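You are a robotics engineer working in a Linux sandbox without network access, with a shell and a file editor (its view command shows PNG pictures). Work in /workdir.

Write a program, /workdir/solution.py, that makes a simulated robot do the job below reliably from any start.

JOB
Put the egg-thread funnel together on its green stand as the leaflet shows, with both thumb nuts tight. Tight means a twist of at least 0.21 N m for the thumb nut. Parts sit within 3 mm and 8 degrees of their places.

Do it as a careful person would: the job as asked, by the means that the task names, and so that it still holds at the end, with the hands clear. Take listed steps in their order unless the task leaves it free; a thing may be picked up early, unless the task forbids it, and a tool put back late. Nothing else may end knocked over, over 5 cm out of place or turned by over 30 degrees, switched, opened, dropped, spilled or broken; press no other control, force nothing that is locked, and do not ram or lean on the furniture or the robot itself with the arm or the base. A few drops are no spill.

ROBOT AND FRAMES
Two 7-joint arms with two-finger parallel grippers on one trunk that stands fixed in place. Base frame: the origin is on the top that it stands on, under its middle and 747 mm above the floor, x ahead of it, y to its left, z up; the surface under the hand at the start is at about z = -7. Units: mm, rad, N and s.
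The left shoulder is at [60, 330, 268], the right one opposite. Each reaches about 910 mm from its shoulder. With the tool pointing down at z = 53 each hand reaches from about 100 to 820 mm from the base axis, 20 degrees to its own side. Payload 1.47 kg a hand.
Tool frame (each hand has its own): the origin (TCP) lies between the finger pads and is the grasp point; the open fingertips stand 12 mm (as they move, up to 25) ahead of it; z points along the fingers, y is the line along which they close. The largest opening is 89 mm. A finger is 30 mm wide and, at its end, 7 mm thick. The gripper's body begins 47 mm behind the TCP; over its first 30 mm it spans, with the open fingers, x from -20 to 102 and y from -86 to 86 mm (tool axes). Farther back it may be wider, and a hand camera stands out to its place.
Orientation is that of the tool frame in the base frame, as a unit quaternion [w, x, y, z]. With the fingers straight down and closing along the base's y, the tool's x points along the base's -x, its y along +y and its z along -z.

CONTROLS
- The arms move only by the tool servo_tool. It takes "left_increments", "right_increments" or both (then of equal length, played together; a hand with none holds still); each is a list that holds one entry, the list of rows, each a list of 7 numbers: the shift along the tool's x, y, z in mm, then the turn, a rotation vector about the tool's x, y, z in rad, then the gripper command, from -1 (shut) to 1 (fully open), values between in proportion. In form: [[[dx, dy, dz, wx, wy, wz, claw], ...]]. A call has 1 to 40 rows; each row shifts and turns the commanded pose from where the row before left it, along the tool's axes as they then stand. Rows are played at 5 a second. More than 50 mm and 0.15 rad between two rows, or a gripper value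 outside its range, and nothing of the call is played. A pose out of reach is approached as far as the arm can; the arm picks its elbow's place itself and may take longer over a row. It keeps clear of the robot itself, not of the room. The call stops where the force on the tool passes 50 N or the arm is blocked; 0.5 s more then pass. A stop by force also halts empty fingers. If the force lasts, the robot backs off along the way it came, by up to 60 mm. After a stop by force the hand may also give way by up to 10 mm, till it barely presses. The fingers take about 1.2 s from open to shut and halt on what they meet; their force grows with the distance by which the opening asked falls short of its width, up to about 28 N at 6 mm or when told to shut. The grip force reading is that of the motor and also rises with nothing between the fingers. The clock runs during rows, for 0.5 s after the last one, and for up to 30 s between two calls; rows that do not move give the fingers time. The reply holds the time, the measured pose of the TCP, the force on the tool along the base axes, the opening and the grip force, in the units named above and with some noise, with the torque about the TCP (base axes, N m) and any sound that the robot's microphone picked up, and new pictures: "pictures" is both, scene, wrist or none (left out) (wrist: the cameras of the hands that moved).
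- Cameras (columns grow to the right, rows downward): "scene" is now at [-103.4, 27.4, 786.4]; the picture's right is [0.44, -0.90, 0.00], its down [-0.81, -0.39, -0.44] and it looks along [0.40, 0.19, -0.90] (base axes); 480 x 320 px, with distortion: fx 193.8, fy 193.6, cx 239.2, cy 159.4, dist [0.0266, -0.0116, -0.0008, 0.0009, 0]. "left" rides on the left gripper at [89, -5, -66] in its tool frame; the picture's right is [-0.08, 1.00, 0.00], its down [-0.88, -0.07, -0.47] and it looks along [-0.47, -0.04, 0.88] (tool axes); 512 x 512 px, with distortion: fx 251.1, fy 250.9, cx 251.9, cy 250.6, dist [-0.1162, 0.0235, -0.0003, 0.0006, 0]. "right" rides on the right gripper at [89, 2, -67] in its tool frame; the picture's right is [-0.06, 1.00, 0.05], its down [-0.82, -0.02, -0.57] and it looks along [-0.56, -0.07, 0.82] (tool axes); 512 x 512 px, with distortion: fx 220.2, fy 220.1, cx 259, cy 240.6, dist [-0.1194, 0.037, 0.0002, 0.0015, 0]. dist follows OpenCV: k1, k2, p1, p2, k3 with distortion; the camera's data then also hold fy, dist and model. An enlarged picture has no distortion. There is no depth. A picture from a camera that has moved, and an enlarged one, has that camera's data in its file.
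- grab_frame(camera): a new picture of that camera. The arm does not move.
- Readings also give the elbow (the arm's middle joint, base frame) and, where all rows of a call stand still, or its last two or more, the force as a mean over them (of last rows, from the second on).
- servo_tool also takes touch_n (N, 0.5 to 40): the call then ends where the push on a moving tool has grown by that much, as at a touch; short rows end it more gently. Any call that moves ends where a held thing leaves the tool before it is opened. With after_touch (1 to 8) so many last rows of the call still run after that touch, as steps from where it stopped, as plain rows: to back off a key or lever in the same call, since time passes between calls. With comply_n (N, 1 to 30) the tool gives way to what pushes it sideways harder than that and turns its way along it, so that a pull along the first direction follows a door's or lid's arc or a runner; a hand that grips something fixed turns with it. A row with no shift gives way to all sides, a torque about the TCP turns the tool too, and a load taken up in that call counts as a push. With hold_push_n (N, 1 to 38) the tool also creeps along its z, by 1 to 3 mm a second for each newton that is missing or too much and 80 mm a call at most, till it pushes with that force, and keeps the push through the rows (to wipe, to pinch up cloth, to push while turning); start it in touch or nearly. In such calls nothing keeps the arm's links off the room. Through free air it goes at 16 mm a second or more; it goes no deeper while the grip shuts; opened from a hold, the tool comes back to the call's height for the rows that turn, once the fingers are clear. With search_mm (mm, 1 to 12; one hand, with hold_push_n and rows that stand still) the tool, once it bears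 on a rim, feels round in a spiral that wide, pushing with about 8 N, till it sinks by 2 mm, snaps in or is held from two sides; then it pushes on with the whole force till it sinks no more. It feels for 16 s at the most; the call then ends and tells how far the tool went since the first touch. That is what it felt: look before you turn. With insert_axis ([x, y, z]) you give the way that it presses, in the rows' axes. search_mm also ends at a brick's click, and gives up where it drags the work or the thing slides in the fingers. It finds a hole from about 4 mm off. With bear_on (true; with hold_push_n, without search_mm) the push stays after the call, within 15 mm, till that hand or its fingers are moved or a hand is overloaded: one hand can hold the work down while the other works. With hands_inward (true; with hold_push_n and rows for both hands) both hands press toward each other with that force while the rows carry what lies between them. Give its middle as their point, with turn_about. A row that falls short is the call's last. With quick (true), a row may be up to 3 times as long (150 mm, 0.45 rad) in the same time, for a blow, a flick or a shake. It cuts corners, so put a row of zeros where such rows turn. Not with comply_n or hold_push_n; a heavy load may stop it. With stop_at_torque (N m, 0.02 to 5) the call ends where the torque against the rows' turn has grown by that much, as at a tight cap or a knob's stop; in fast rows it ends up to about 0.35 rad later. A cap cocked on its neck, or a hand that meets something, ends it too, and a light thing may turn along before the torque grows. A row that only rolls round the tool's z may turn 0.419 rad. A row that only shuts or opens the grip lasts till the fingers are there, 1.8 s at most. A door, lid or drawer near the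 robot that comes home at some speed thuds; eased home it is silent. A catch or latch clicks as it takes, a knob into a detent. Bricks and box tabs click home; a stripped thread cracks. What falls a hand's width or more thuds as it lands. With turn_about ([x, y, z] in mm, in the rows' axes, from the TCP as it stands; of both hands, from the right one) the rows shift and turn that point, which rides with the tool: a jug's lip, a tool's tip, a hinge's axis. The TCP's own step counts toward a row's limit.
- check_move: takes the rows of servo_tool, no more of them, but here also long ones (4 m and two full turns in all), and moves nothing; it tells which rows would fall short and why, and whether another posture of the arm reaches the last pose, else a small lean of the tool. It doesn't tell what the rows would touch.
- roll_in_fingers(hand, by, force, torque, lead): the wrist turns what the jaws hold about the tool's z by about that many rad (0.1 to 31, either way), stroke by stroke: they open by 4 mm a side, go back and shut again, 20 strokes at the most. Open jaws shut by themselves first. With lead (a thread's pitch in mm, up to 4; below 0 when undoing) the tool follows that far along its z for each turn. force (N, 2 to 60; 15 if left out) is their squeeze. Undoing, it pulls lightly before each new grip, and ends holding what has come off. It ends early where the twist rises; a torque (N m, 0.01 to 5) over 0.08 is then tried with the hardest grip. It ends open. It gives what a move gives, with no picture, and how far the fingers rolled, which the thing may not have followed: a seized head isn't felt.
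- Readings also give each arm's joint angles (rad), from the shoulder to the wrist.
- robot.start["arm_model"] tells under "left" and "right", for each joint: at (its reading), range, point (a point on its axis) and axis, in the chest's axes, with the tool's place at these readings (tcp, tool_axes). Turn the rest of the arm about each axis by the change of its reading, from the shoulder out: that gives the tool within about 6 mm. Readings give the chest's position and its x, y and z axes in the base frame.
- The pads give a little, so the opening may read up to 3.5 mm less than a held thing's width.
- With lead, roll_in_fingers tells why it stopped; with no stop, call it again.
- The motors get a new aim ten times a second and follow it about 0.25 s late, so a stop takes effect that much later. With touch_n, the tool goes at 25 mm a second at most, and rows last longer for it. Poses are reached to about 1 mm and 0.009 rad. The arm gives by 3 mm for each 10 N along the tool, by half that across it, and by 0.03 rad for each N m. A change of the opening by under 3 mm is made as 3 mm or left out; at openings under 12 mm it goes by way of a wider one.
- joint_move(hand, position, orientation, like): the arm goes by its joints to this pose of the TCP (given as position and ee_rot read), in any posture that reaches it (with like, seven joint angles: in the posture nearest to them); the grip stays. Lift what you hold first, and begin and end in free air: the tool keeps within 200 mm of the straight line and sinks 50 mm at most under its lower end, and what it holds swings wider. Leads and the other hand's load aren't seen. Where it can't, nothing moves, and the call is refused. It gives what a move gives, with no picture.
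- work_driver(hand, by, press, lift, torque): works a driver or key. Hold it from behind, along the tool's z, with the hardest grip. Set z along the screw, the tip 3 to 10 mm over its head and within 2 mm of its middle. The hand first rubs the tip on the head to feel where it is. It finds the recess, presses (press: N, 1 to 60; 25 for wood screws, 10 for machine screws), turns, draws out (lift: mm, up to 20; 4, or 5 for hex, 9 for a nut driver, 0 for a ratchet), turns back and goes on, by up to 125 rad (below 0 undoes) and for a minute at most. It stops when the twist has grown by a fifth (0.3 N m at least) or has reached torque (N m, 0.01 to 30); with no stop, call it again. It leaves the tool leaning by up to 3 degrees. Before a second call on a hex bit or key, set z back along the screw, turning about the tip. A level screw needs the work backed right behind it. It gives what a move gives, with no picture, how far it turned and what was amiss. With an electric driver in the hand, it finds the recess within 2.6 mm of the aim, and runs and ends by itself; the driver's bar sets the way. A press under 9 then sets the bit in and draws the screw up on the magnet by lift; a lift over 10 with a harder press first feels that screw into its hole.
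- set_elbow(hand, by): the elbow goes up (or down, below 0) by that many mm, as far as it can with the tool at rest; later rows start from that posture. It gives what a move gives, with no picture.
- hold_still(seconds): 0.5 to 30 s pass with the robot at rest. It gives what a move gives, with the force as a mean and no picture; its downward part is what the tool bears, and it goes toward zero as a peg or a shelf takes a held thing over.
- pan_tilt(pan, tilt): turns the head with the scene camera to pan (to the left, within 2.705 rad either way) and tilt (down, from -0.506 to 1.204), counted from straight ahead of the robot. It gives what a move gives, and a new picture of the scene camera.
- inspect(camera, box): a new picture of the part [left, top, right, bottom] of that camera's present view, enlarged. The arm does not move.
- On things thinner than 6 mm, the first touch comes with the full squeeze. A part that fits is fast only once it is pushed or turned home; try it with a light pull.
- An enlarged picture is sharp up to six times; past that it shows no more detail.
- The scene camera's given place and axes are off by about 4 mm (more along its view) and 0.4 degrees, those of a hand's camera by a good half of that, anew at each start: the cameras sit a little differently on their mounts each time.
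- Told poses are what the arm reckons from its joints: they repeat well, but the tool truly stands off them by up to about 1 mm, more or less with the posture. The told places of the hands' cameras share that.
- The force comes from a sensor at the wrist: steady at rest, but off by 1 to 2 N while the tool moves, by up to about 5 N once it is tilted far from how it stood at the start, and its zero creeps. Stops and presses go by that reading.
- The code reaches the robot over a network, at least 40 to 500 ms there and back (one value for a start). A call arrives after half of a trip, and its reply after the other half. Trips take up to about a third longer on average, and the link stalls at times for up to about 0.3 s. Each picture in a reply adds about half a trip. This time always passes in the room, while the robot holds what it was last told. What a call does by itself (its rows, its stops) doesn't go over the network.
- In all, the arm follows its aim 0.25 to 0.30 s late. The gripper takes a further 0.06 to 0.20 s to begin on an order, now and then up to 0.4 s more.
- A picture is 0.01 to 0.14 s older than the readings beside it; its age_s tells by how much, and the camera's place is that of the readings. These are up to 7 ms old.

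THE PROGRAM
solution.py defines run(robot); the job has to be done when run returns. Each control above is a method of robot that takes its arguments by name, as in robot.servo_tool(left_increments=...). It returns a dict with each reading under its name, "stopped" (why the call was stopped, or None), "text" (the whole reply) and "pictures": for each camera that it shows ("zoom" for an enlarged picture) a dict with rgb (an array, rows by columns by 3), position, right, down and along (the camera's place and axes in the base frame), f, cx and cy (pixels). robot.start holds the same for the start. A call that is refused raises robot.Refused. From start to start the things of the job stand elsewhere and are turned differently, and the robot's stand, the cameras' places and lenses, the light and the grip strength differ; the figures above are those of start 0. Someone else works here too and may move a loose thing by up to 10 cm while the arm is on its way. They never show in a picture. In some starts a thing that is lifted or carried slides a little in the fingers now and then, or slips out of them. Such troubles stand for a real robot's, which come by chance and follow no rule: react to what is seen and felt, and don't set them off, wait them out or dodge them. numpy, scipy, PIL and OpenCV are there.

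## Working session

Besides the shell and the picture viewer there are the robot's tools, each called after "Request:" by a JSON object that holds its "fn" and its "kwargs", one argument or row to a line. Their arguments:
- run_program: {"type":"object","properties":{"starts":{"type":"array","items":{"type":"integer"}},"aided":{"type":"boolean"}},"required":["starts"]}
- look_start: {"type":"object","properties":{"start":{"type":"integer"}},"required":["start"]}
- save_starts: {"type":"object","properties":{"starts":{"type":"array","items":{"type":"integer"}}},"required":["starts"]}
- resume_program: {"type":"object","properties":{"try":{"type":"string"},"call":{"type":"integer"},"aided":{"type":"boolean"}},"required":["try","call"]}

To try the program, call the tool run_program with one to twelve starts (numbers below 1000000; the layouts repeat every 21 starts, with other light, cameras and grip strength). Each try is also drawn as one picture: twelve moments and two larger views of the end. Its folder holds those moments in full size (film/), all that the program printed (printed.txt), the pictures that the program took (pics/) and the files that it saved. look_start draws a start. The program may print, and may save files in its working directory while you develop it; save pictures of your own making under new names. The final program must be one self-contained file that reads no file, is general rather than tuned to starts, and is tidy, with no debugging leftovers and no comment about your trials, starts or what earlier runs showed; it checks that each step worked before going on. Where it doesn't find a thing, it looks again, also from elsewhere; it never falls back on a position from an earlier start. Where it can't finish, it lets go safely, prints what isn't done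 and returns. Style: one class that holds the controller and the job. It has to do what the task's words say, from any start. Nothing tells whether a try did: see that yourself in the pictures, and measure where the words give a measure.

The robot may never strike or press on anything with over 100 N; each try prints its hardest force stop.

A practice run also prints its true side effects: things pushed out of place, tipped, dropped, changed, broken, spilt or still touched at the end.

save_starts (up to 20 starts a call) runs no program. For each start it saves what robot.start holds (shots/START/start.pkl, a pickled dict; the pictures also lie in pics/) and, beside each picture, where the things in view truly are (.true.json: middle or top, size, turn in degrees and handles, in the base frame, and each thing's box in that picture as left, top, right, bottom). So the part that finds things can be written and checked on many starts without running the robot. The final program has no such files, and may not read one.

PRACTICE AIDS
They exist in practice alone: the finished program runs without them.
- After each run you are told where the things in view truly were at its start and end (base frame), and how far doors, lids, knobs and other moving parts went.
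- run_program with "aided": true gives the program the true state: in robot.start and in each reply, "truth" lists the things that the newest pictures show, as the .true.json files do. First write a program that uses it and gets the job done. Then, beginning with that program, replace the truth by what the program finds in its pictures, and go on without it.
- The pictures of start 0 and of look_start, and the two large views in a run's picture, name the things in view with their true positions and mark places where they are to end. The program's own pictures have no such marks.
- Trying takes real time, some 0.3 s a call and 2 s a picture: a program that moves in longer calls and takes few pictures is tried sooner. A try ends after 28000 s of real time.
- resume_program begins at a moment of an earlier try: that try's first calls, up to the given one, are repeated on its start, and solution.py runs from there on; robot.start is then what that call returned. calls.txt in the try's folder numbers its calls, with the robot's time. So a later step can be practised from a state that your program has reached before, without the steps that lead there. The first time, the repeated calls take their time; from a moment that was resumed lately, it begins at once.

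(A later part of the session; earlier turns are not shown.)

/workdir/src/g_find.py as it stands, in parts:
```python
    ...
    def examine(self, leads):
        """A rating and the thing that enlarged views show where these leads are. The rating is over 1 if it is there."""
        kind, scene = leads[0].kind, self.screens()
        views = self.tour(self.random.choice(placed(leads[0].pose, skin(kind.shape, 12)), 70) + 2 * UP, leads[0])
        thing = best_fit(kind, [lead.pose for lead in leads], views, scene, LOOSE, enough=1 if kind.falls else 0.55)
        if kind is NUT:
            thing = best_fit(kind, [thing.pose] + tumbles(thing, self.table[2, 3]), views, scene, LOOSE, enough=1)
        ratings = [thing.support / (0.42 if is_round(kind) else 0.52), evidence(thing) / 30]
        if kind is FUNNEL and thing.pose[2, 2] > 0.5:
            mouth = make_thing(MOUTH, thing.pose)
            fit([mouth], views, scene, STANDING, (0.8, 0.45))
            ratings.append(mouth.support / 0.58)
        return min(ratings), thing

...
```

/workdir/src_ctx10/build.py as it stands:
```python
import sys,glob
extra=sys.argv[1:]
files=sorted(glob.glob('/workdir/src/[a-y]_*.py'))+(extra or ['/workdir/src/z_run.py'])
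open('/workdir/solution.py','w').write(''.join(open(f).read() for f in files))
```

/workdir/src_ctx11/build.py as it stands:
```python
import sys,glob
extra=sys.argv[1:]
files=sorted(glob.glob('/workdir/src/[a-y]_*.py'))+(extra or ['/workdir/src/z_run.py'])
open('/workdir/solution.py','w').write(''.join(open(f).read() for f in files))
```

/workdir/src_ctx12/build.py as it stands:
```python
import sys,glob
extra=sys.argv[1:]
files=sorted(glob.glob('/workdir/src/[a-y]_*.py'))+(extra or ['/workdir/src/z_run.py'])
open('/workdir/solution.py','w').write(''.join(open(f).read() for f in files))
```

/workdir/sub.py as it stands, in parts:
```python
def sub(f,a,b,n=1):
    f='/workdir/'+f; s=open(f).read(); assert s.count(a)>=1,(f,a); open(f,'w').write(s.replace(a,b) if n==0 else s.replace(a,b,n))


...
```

```bash
cd /workdir && python - <<'E'
from sub import sub
sub('src/g_find.py','"""A rating and the thing that enlarged views show where these leads are. The rating is over 1 if it is there."""','"""A rating (over 1 if it is there) and the thing that enlarged views show where these leads are."""')
E
python src/build.py && awk 'length>120' solution.py; cp -r src src_ctx13; cp solution.py final_079.py; sed -n 520,1000p solution.py
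```

```text
                           tone=cv2.GaussianBlur(np.log(rgb + 15), (0, 0), 0.8), hue=None, free=None)


def pixels(view, points):
    """Where points fall in a view; those behind the camera or far to its side fall outside."""
    seen = local(view.eye, points)
    x, y = (seen[..., i] / np.maximum(seen[..., 2], 1e-3) for i in (0, 1))
    k1, k2, p1, p2, _ = view.lens
    square = np.minimum(x * x + y * y, 3.5)
    gain = 1 + k1 * square + k2 * square ** 2 + 2 * p1 * y + 2 * p2 * x
    return np.stack([x * gain + p2 * square, y * gain + p1 * square], -1) * view.focal + view.middle


def in_picture(view, uv, margin=3):
    return np.all((uv > margin) & (uv < view.size - 1 - margin), -1)


def sample(image, uv):
    uv = np.clip(uv, -9, 999).astype(np.float32)
    return cv2.remap(image, uv[..., 0], uv[..., 1], cv2.INTER_LINEAR, borderMode=cv2.BORDER_REPLICATE)


def behind_balls(eye, points, balls, margin=0.0):
    """Which of the points the balls hide from the eye."""
    centres = balls[:, :3] - eye
    along = unit(points - eye) @ centres.T
    return np.any((along > 0) & (along < norm(points - eye)[:, None])
                  & (dot(centres, centres) - along ** 2 < (balls[:, 3] + margin) ** 2), 1)


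def sight_lines(view, step):
    """Directions through the middles of a view's blocks of step x step pixels."""
    v, u = np.meshgrid(*(np.arange((step - 1) / 2, n, step) for n in view.size[::-1]), indexing="ij")
    matrix = np.array([[view.focal[0], 0, view.middle[0]], [0, view.focal[1], view.middle[1]], [0, 0, 1]])
    flat = cv2.undistortPoints(np.stack([u, v], -1).reshape(-1, 1, 2), matrix, view.lens).reshape(u.shape + (2,))
    return unit(np.dstack([flat, np.ones(u.shape)])) @ view.eye[:3, :3].T


# Finding things by colour

def read_colours(view, table):
    """Gives a view its hues, counted from the table's, and marks the pixels that the robot leaves free."""
    lines, eye = sight_lines(view, 4), view.eye[:3, 3]
    free = ~behind_balls(eye, eye + 3000 * lines.reshape(-1, 3), view.balls, 2).reshape(lines.shape[:2])
    ground = local(table, eye + lines * ((table[2, 3] - eye[2]) / np.minimum(lines[..., 2:], -1e-3)))
    view.hue = view.tone @ np.float32([[1 / 3, 1, -0.5], [1 / 3, 0, 1], [1 / 3, -1, -0.5]])
    blocks = cv2.resize(view.hue, free.shape[::-1], interpolation=cv2.INTER_AREA)
    top = blocks[free & (distance(TABLE.shape, ground) < 1)]
    view.free = cv2.resize(np.float32(free * (len(top) > 200)), view.size, interpolation=cv2.INTER_NEAREST)
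    if len(top) > 200:
        usual = np.median(top[top[:, 1] <= np.median(top[:, 1])], 0)
        for _ in range(5):
            usual = np.average(top, 0, np.exp(-np.sum(((top - usual) / (0.4, 0.15, 0.08)) ** 2, 1)) + 1e-9)
        view.hue -= np.float32(usual)


def cover(views, shape, pose):
    """Takes the pixels that a known solid fills out of the search."""
    for view in views:
        for band in shape:
            uv = pixels(view, placed(pose, skin([band._replace(hole=False)], 20)))
            if in_picture(view, uv, -50).any():
                outline = cv2.convexHull(np.int32(np.clip(uv, -5000, 5000).round()))
                cv2.polylines(cv2.fillConvexPoly(view.free, outline, 0), [outline], True, 0, 2)


def colour_layer(colour, views, points):
    """How much of a colour the views show at a sheet of points, on average."""
    total, weight = np.zeros((2,) + points.shape[:2], np.float32)
    low, high = np.float32(COLOURS[colour])
    for view in views:
        excess = (view.hue - np.clip(view.hue, low, high)) / np.float32([0.25, 0.1, 0.05])
        uv = pixels(view, points)
        share = sample(view.free, uv) * in_picture(view, uv)
        total += share * sample(np.exp(-dot(excess, excess)), uv)
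        weight += share
    return (total + 0.02) / (weight + 0.1)


def footprint(shape, rest, grain, count=70):
    """Points on top of a resting shape, close to its outline, and as many just outside it."""
    cell, shape = grain / 3, [band for band in shape if band.drawn]
    corners = placed(rest, skin(shape, grain))
    low, high = corners.min(0) - [2 * grain, 2 * grain, 0], corners.max(0) + [2 * grain, 2 * grain, 0]
    axes = [np.linspace(a, b, int((b - a) / cell) + 2) for a, b in zip(low, high)]
    points = np.stack(np.meshgrid(*axes, indexing="ij"), -1)
    solid = distance(shape, local(rest, points), holes=True) < cell / 4
    covered, top = solid.any(2), np.max(solid * (points[..., 2] - low[2]), 2) + low[2]
    outline = ndimage.binary_fill_holes(covered)
    nearest = ndimage.distance_transform_edt(~covered, return_indices=True)[1]
    points = np.dstack([points[:, :, 0, :2], top[tuple(nearest)]])
    depth, away = ndimage.distance_transform_edt(outline), ndimage.distance_transform_edt(~outline)
    pick = np.random.default_rng(0).choice
    return pick(points[covered & (depth <= 5)], count), pick(points[(away > 1) & (away <= 5)], count)


def search(kind, rest, views, area, reach, count):
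    """The likeliest poses of a resting thing by its colour in all views, within reach along an area's x and y."""
    cell = kind.grain / 3
    points = np.vstack(footprint(kind.shape, rest, kind.grain))
    signs = np.repeat([2, -2], len(points) // 2) / len(points)
    heights = np.round(points[:, 2] / kind.grain) * kind.grain
    radius = norm(points[:, :2]).max()
    pad = int(radius / cell) + 2
    rows, columns = (2 * np.array(reach) / cell).astype(int) + 1
    corner = area @ shift(-reach[0], -reach[1])
    x, y = np.meshgrid(cell * np.arange(-pad, rows + pad), cell * np.arange(-pad, columns + pad), indexing="ij")
    layers = {z: colour_layer(kind.colour, views, placed(corner, np.dstack([x, y, 0 * x + z]))) for z in set(heights)}
    best, best_yaw = np.full((rows, columns), -1, np.float32), np.zeros((rows, columns))
    for yaw in np.arange(0, 2 * np.pi, kind.grain / radius):
        score = np.zeros((rows, columns), np.float32)
        offsets = np.round(placed(turn(z=yaw), points)[:, :2] / cell).astype(int) + pad
        for (i, j), z, sign in zip(offsets, heights, signs):
            score += np.float32(sign) * layers[z][i:i + rows, j:j + columns]
        best_yaw[score > best] = yaw
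        best = np.maximum(best, score)
    peaks = np.argwhere((best == ndimage.maximum_filter(best, 7)) & (best > 0.1))
    peaks = sorted(map(tuple, peaks), key=lambda peak: -best[peak])[:count]
    return [(best[i, j], corner @ shift(cell * i, cell * j) @ turn(z=best_yaw[i, j]) @ rest) for i, j in peaks]


# Fitting things to edges

# How far a thing is likely to be off along and about three axes
RESTING = np.array([6, 6, 0.3, 1e-4, 1e-4, 0.15])
LEVEL = np.array([6, 6, 3, 1e-4, 1e-4, 0.15])
LOOSE = np.array([6, 6, 3, 0.1, 0.1, 0.15])
TIPPING = np.array([6, 6, 1, 0.1, 0.1, 0.15])
STANDING = np.array([2, 2, 0.5, 1e-4, 1e-4, 0.006])
SEATED = np.array([1, 1, 3, 0.02, 0.02, 0.01])
HELD = np.array([3, 0.7, 2, 0.015, 0.05, 0.03])
MOUNTED = np.array([2.5, 2.5, 2.5, 0.004, 0.004, 0.004])


def hidden(shape, points, eye):
    """Which of the points a shape hides from the eye."""
    way = eye - points + 1e-9
    ends = (np.array(bounds(shape))[:, None] - points) / way
    first, last = np.maximum(ends.min(0).max(1), 0.7 / norm(way)), np.minimum(ends.max(0).min(1), 1)
    crossed = first < last
    if crossed.any():
        along = first[crossed, None] + (last - first)[crossed, None] * np.linspace(0, 1, 32) ** 1.5
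        probes = points[crossed, None] + along[..., None] * way[crossed, None]
        crossed[crossed] = np.any(distance(shape, probes, holes=True) < -0.3, 1)
    return crossed


def in_the_open(points, eye, scene):
    """Which of the points none of the (shape, pose) pairs hides from the eye."""
    keep = np.full(len(points), True)
    for shape, pose in scene:
        if keep.any():
            keep[keep] = ~hidden(shape, local(pose, points[keep]), local(pose, eye))
    return keep


def edges(shape, eye, step, pixel):
    """Points on those edges of a shape that face the eye, and their tangents."""
    found = []
    for band in shape:
        height, axis = band.z1 - band.z0, eye[:2] - (band.x, band.y)
        foot, normal = rim(band, step)
        rise, tangent = band.flare * normal + height * UP, cross(UP, normal)
        wall_seen = (dot(normal - UP * band.flare / height, eye - foot) > 0) != band.hole
        distinct = (np.abs(dot(rise, unit(cross(tangent, eye - foot)))) > 3 * pixel) & ("o" not in band.drawn)
        for end, points, face_seen in (("0", foot, eye[2] < band.z0), ("1", foot + rise, eye[2] > band.z1)):
            drawn = end in band.drawn and (face_seen or not band.hole or "01" in band.drawn)
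            keep = drawn & ((wall_seen != face_seen) | wall_seen & (distinct | band.hole))
            found.append((points[keep], tangent[keep]))
        lean = (band.corner + band.flare * (eye[2] - band.z0) / height) / norm(axis)
        if "s" in band.drawn and band.length == 2 * band.corner and not band.hole and abs(lean) < 1:
            share = np.linspace(0, 1, 2 * max(2, int(height / step)) + 1)[1::2, None]
            for angle in np.arctan2(axis[1], axis[0]) + np.array([1, -1]) * np.arccos(lean):
                normal = np.array([np.cos(angle), np.sin(angle), 0])
                rise = band.flare * normal + height * UP
                found.append(((band.x, band.y, band.z0) + band.corner * normal + share * rise, unit(rise) + 0 * share))
    return [np.concatenate(part) for part in zip(*found)]


def visible_edges(view, thing, scene):
    """Points and tangents of the edges of a thing that neither it, the robot nor the (shape, pose) pairs hide."""
    shape, eye = thing.kind.shape, view.eye[:3, 3]
    pixel = norm(eye - middle(thing)) / view.focal[0]
    step = max(np.ptp(bounds(shape), axis=0).max() / 70, 2.5 * pixel)
    points, tangents = edges(shape, local(thing.pose, eye), step, pixel)
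    points, tangents = placed(thing.pose, points), tangents @ thing.pose[:3, :3].T
    keep = in_picture(view, pixels(view, points), 5) & ~behind_balls(eye, points, view.balls, 1)
    keep[keep] = in_the_open(points[keep], eye, [(shape, thing.pose)] + view.loads + scene)
    return points[keep], tangents[keep]


def steps_across(view, points, tangents, spread):
    """For each edge point: pixels across its edge per mm, and offsets and strengths of nearby steps in colour."""
    uv = pixels(view, points)
    along = unit(pixels(view, points + 0.1 * tangents) - uv)
    across = along[:, ::-1] * (1, -1)
    slope = np.stack([dot(pixels(view, points + 0.1 * axis) - uv, across) / 0.1 for axis in np.eye(3)], -1)
    width = max(spread * np.median(norm(slope)), 0.9)
    offsets = np.arange(-int(5 * width) - 4, int(5 * width) + 5) / 2
    line = uv[:, None] + offsets[:, None] * across[:, None]
    before, profile, after = (sample(view.tone, line + side * along[:, None]) for side in (-1.2, 0, 1.2))
    profile = (before + profile + after) / 3
    change = norm(profile[:, 2:] - profile[:, :-2])
    a, b, c = change[:, :-2], change[:, 1:-1], change[:, 2:]
    strength = np.where((b > a) & (b >= c), np.maximum(b - 0.5 * norm(after - before)[:, 2:-2], 0), 0)
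    offsets = offsets[2:-2] + 0.25 * (a - c) / np.minimum(a - 2 * b + c, -1e-9)
    best = np.argsort(-strength, 1)[:, :4]
    return slope, np.take_along_axis(offsets, best, 1), np.take_along_axis(strength, best, 1), width


def twists(points, slope, centre, axes):
    """Pixels that edge points move for shifts along and turns about axes through a centre."""
    return np.c_[slope @ axes, cross(points - centre, slope) @ axes]


def fit(things, views, scene, slack, spreads, axes=np.eye(3), mount_slack=1e-6):
    """Moves things, within their slack along and about the axes, till their edges lie on those in the views.

    Each spread is one round's reach in mm. Sets each thing's support, the share of its edges that were
    found, and returns by how much the hand cameras seem to sit off their assumed places.
    """
    count = len(things) + len(HANDS)
    stiffness = np.r_[np.resize(slack, 6 * len(things)), np.resize(mount_slack, 12)] ** -2.0
    total, errors = np.zeros(6 * count), {hand: shift() for hand in HANDS}
    for spread in spreads:
        terms = []
        for i, thing in enumerate(things):
            others = scene + [(other.kind.shape, other.pose) for other in things if other is not thing]
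            for view in views:
                points, tangents = visible_edges(view, thing, others) if in_sight(view, thing) else ((), ())
                if len(points) > 3:
                    slope, *steps = steps_across(view, points, tangents, spread)
                    columns = np.r_[6 * i + np.arange(6), 6 * (len(things) + HANDS.index(view.camera)) + np.arange(6)]
                    terms.append((i, columns, *steps, np.c_[twists(points, slope, middle(thing), axes),
                                                            -twists(points, slope, view.eye[:3, 3], view.eye[:3, :3])]))
        change = np.zeros(6 * count)
        for _ in range(4):
            matrix, pull, found = np.diag(stiffness), -stiffness * (total + change), np.zeros((2, len(things)))
            for i, columns, offsets, strengths, width, moves in terms:
                misses = offsets - (moves @ change[columns])[:, None]
                weights = strengths ** 2 / (strengths ** 2 + 0.05 ** 2) * np.exp(-0.5 * (misses / width) ** 2)
                best = np.arange(len(misses)), np.argmax(weights * np.sqrt(strengths), 1)
                weighted = moves.T * weights[best] * 0.3 / (width ** 2 + 1)
                matrix[np.ix_(columns, columns)] += weighted @ moves
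                pull[columns] += weighted @ misses[best]
                found[:, i] += weights[best].sum(), len(misses)
            change += np.linalg.solve(matrix, pull)
        total += change
        for thing, step, matched, shown in zip(things, change.reshape(-1, 6), *found):
            centre = middle(thing)
            thing.pose = shift(*centre + axes @ step[:3]) @ turn(*axes @ step[3:]) @ shift(*-centre) @ thing.pose
            thing.support, thing.shown = matched / (shown + 5), shown
        for hand, step in zip(HANDS, change.reshape(-1, 6)[len(things):]):
            errors[hand] = errors[hand] @ shift(*step[:3]) @ turn(*step[3:])
            for view in views:
                view.eye = view.eye @ shift(*step[:3]) @ turn(*step[3:]) if view.camera == hand else view.eye
    return errors


def evidence(thing):
    """How much the edges that were found, less those that weren't, speak for a fitted thing."""
    return (thing.support - 0.3) * thing.shown


def best_fit(kind, poses, views, scene, slack, axes=np.eye(3), enough=0.55):
    """The thing that fits the views best from one of these poses, unless the first has support enough."""
    things = [make_thing(kind, pose) for pose in poses]
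    for thing in things:
        if things[0].support < enough:
            fit([thing], views, scene, slack, np.array([0.35, 0.2, 0.1, 0.05]) * kind.grain, axes)
    return max(things, key=lambda thing: max(evidence(thing), 0) + thing.support)


def in_sight(view, thing):
    """Whether a view may show a thing, and not from too flat an angle."""
    size, way = norm(np.ptp(bounds(thing.kind.shape), axis=0)) / 2, view.eye[:3, 3] - middle(thing)
    near = in_picture(view, pixels(view, middle(thing)), -size * view.focal[0] / norm(way))
    return near and (norm(way) < 350 or unit(way)[2] > 0.6)


class FunnelAssembler:
    """Drives the robot through the job. A step that goes wrong raises RuntimeError and is tried again."""

    def __init__(self, robot):
        self.robot = robot
        self.readings = dict(robot.start)
        self.random = np.random.default_rng(0)
        self.arms = {hand: self.make_arm(hand) for hand in HANDS}
        self.table = shift(300, 0, 0)
        self.things, self.lost = [], []
        self.surveyed = False
        self.attempt, self.failures = None, []

    def make_arm(self, hand):
        tool = self.tool(hand)
        chain = make_chain(self.readings["arm_model"][hand], np.array(self.readings["chest position"]))
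        camera = make_view(hand, self.readings["pictures"][hand])
        return SimpleNamespace(chain=chain, aim=tool, claw=1.0, load=None, grip=None, chances=0, way_out=None,
                               parks=None, park_balls=None, trail=[],
                               camera=camera, mount=inverse(tool) @ camera.eye, mount_error=shift())

    # Readings and plain moves

    def call(self, control, **arguments):
        reply = getattr(self.robot, control)(**arguments)
        self.readings.update(reply)
        return reply

    def tool(self, hand):
        pose = shift(*self.readings[hand + "_position"])
        pose[:3, :3] = Rotation.from_quat(np.roll(self.readings[hand + "_ee_rot"], -1)).as_matrix()
        return pose

    def joints(self, hand):
        return np.array(self.readings[hand + "_joint angles"])

    def opening(self, hand):
        return self.readings[hand + "_grip_width"]

    def rows(self, hand, goal, step):
        """Rows that lead in a straight line from the commanded pose to the goal."""
        arm = self.arms[hand]
        change = inverse(arm.aim) @ goal
        offset, angle = change[:3, 3], turn_vector(change)
        count = int(np.clip(np.ceil(max(norm(offset) / step, norm(angle) / 0.14)), 1, 40))
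        return [[*(offset @ turn(*angle * k / count)[:3, :3] / count).tolist(), *(angle / count).tolist(), arm.claw]
                for k in range(count)]

    def slide(self, hand, goal, step=20.0, slack=4.0, **limit):
        """Moves the tool straight to the goal, within a slack. Tells whether no limit of force stopped it short."""
        reply = self.call("servo_tool", **{hand + "_increments": [self.rows(hand, goal, step)]}, **limit)
        tool, why = self.tool(hand), reply["stopped"]
        error, turned = (tool - goal)[:3, 3], norm(turn_vector(inverse(goal) @ tool))
        self.arms[hand].aim = tool if why or norm(error) > slack or turned > 0.05 else shift(*0.3 * error) @ goal
        if why and "changed by as much" not in why and "torque grew" not in why:
            raise RuntimeError(f"the {hand} hand was stopped: {why}")
        if norm(error) > slack and not why:
            raise RuntimeError(f"the {hand} hand fell short")
        return not why

    def move_joints(self, hand, pose, joints):
        arm, orientation = self.arms[hand], np.roll(Rotation.from_matrix(pose[:3, :3]).as_quat(), 1)
        reply = self.call("joint_move", hand=hand, position=pose[:3, 3].tolist(), orientation=orientation.tolist(),
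                          like=joints.tolist())
        arm.aim = self.tool(hand) if reply["stopped"] else pose
        if reply["stopped"]:
            raise RuntimeError(f"the {hand} arm was stopped: {reply['stopped']}")
        if unlike(arm.chain, self.joints(hand), joints)[0] > 0.5:
            raise RuntimeError(f"the {hand} arm took another posture")

    def set_opening(self, hand, width):
        arm = self.arms[hand]
        arm.claw = float(np.clip(width / 44.4 - 1, -1, 1))
        self.call("servo_tool", **{hand + "_increments": [[[0.0] * 6 + [arm.claw]]]})

    # Keeping clear

    def at_arms(self, shape):
        return [(shape, shift(*arm.chain.shoulder[:2])) for arm in self.arms.values()]

    def columns(self):
        """The room round the arms' columns that the robot keeps the hands out of."""
        return self.at_arms(ARM_COLUMN)

    def solids(self, *but):
        """Everything that a hand may meet but the arms, as (shape, pose) pairs. The table's top comes first."""
        level = self.table[2, 3] if self.surveyed else 0.0
        fixed = [(GROUND, shift(z=level)), (MAST, shift()), (WALLS, self.table)] + self.at_arms(ARM_FOOT)
        held = [arm.load for arm in self.arms.values()]
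        return fixed + [(thing.kind.shape, thing.pose) for thing in self.things
                        if not any(thing is other for other in (*but, *held))]

    def body(self, hand, joints=None):
        """Balls round a whole arm and its hand."""
        inner, outer, tool = arm_balls(self.arms[hand].chain, self.joints(hand) if joints is None else joints)
        tool = self.tool(hand) if joints is None else tool[0]
        return np.vstack([inner[0], outer[0], carried(tool, hand_balls(self.opening(hand)))])

    def gaps(self, hand, joints, balls, solids, other):
        """The clearance of each posture, with these balls on the tool and the other arm's balls where given."""
        inner, outer, tool = arm_balls(self.arms[hand].chain, joints)
        far = np.concatenate([outer, carried(tool, balls)], 1)
        moving = np.concatenate([inner[:, 8:], far], 1)
        gaps = [clearance(moving, solids), ball_clearance(moving, other),
                ball_clearance(far[:, 10:], inner[:, :13]) + 5, ball_clearance(outer[:, 3:], inner[:, :13]) - 8]
        if not self.surveyed:
            gaps.append(np.min(far[..., 2] - far[..., 3], 1) - TALLEST)
        return np.min(gaps, 0)

    def tool_balls(self, hand):
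        """Balls round a hand as it is and round what it holds."""
        arm = self.arms[hand]
        balls = [finger_balls(self.opening(hand))[::3], palm_balls(self.opening(hand))]
        if arm.load:
            balls.append(carried(arm.grip, as_balls(arm.load.kind)))
        return np.vstack(balls)

    def route(self, hand, goal, margin):
        """Postures that lead from the arm's present one to the goal through free air, or None.

        Trees of ways grow from both ends, first toward likely stops and then at random, till they meet.
        """
        chain, ends = self.arms[hand].chain, np.array([self.joints(hand), goal])
        room = self.tool_balls(hand), self.solids(), self.body(other_hand(hand))
        end_gaps = self.gaps(hand, ends, *room)

        def advance(a, b):
            path = np.linspace(a, b, int(apart(a, b) / 0.04) + 2)
            need = np.minimum((end_gaps + 50 * apart(path[:, None], ends)).min(1) - 2, margin)
            free = self.gaps(hand, path, *room) >= need
            return b if free.all() else path[np.argmin(free) * 2 // 3]

        def grow(tree, target):
            way = min(tree, key=lambda way: apart(way[-1], target))
            tree.append(way + [advance(way[-1], target)])
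            return tree[-1]

        def shortened(way):
            dense = way[:1] + [joints for a, b in zip(way, way[1:]) for joints in np.linspace(a, b, 4)[1:]]
            kept = [0]
            while kept[-1] < len(dense) - 1:
                kept.append(next(k for k in range(len(dense) - 1, 0, -1)
                                 if k == kept[-1] + 1 or advance(dense[kept[-1]], dense[k]) is dense[k]))
            return [dense[k] for k in kept]

        lifted = [nearest(chain, shift(z=rise) @ forward(chain, end)[3][0], end)
                  for rise in (50, 110, 180, 260) for end in ends]
        sweep, form, roll = grid(np.arange(-2.4, 1.7, 0.4), range(len(EASY_BENDS)), ends[:, 6])
        easy = easy_postures(sweep, *EASY_BENDS[form].T, 0, roll)
        targets = [goal] + [joints for joints in lifted if joints is not None]
        distances = apart(easy[:, None], ends)
        targets += list(easy[np.argsort(distances @ [[1, 1, 3], [1, 3, 1]], 0)[:6].ravel()])
        targets += self.arms[hand].trail
        targets += list(np.clip(self.random.normal(np.tile(ends, (70, 1)), 0.6), *(0.95 * chain.limits.T)))
        trees = [[ends[0]]], [[ends[1]]]
        for target, side in product(targets, (1, -1)):
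            first = grow(trees[::side][0], target)
            second = grow(trees[::side][1], first[-1])
            if first[-1] is second[-1]:
                way = (first + second[-2::-1])[::side]
                return shortened(shortened(way[::-1])[::-1])[1:]
        return None

    def hop(self, hand, joints, refusals=2):
        """Takes an arm straight to a posture by its joints, in halves where that is a long way or is refused."""
        arm, start = self.arms[hand], self.joints(hand)
        tools = forward(arm.chain, np.linspace(start, joints, 8))[3]
        turning, heights = norm(turn_vector(inverse(tools[:-1]) @ tools[1:])).sum(), tools[:, 2, 3]
        if np.all(np.abs(joints - start) < LONGEST_HOP) and turning < 2.2 and heights.min() > heights[::7].min() - 35:
            try:
                return self.move_joints(hand, tools[-1], joints)
            except self.robot.Refused:
                refusals -= 1
        if refusals < 0:
            raise RuntimeError(f"the {hand} arm refuses its way")
        self.hop(hand, (start + joints) / 2, refusals)
        self.hop(hand, joints, refusals)

    def travel(self, hand, goal, may_clear=False):
        """Takes an arm to a posture through free air, if allowed after sending the other arm out of its way."""
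        arm, stops = self.arms[hand], self.route(hand, goal, 25) or self.route(hand, goal, 10)
        if not stops and may_clear:
            self.travel(other_hand(hand), self.arms[other_hand(hand)].parks[0])
            return self.travel(hand, goal)
        if not stops:
            raise RuntimeError(f"no free way for the {hand} arm")
        for joints in stops:
            arm.trail = [self.joints(hand)] + arm.trail[:7]
            self.hop(hand, joints)

    def choose_parks(self):
        """Gives each arm postures of rest, first those that are turned as far to its own side as there is room."""
        sweep, form = grid(np.arange(-2.4, 0.5, 0.2), range(3))
        choices = easy_postures(sweep, *EASY_BENDS[form].T)
        for hand, arm in self.arms.items():
            gaps = self.gaps(hand, choices, palm_balls(89), self.solids(), MAST_BALLS)
            order = np.argsort(3 * np.abs(sweep + 1.6) + form - np.minimum(gaps, 45))
            arm.parks = choices[order[:max(np.sum(gaps > 30), 1)]]
            inner, outer, tool = arm_balls(arm.chain, arm.parks)
            arm.park_balls = np.concatenate([inner, outer, carried(tool, palm_balls(89))], 1)
```

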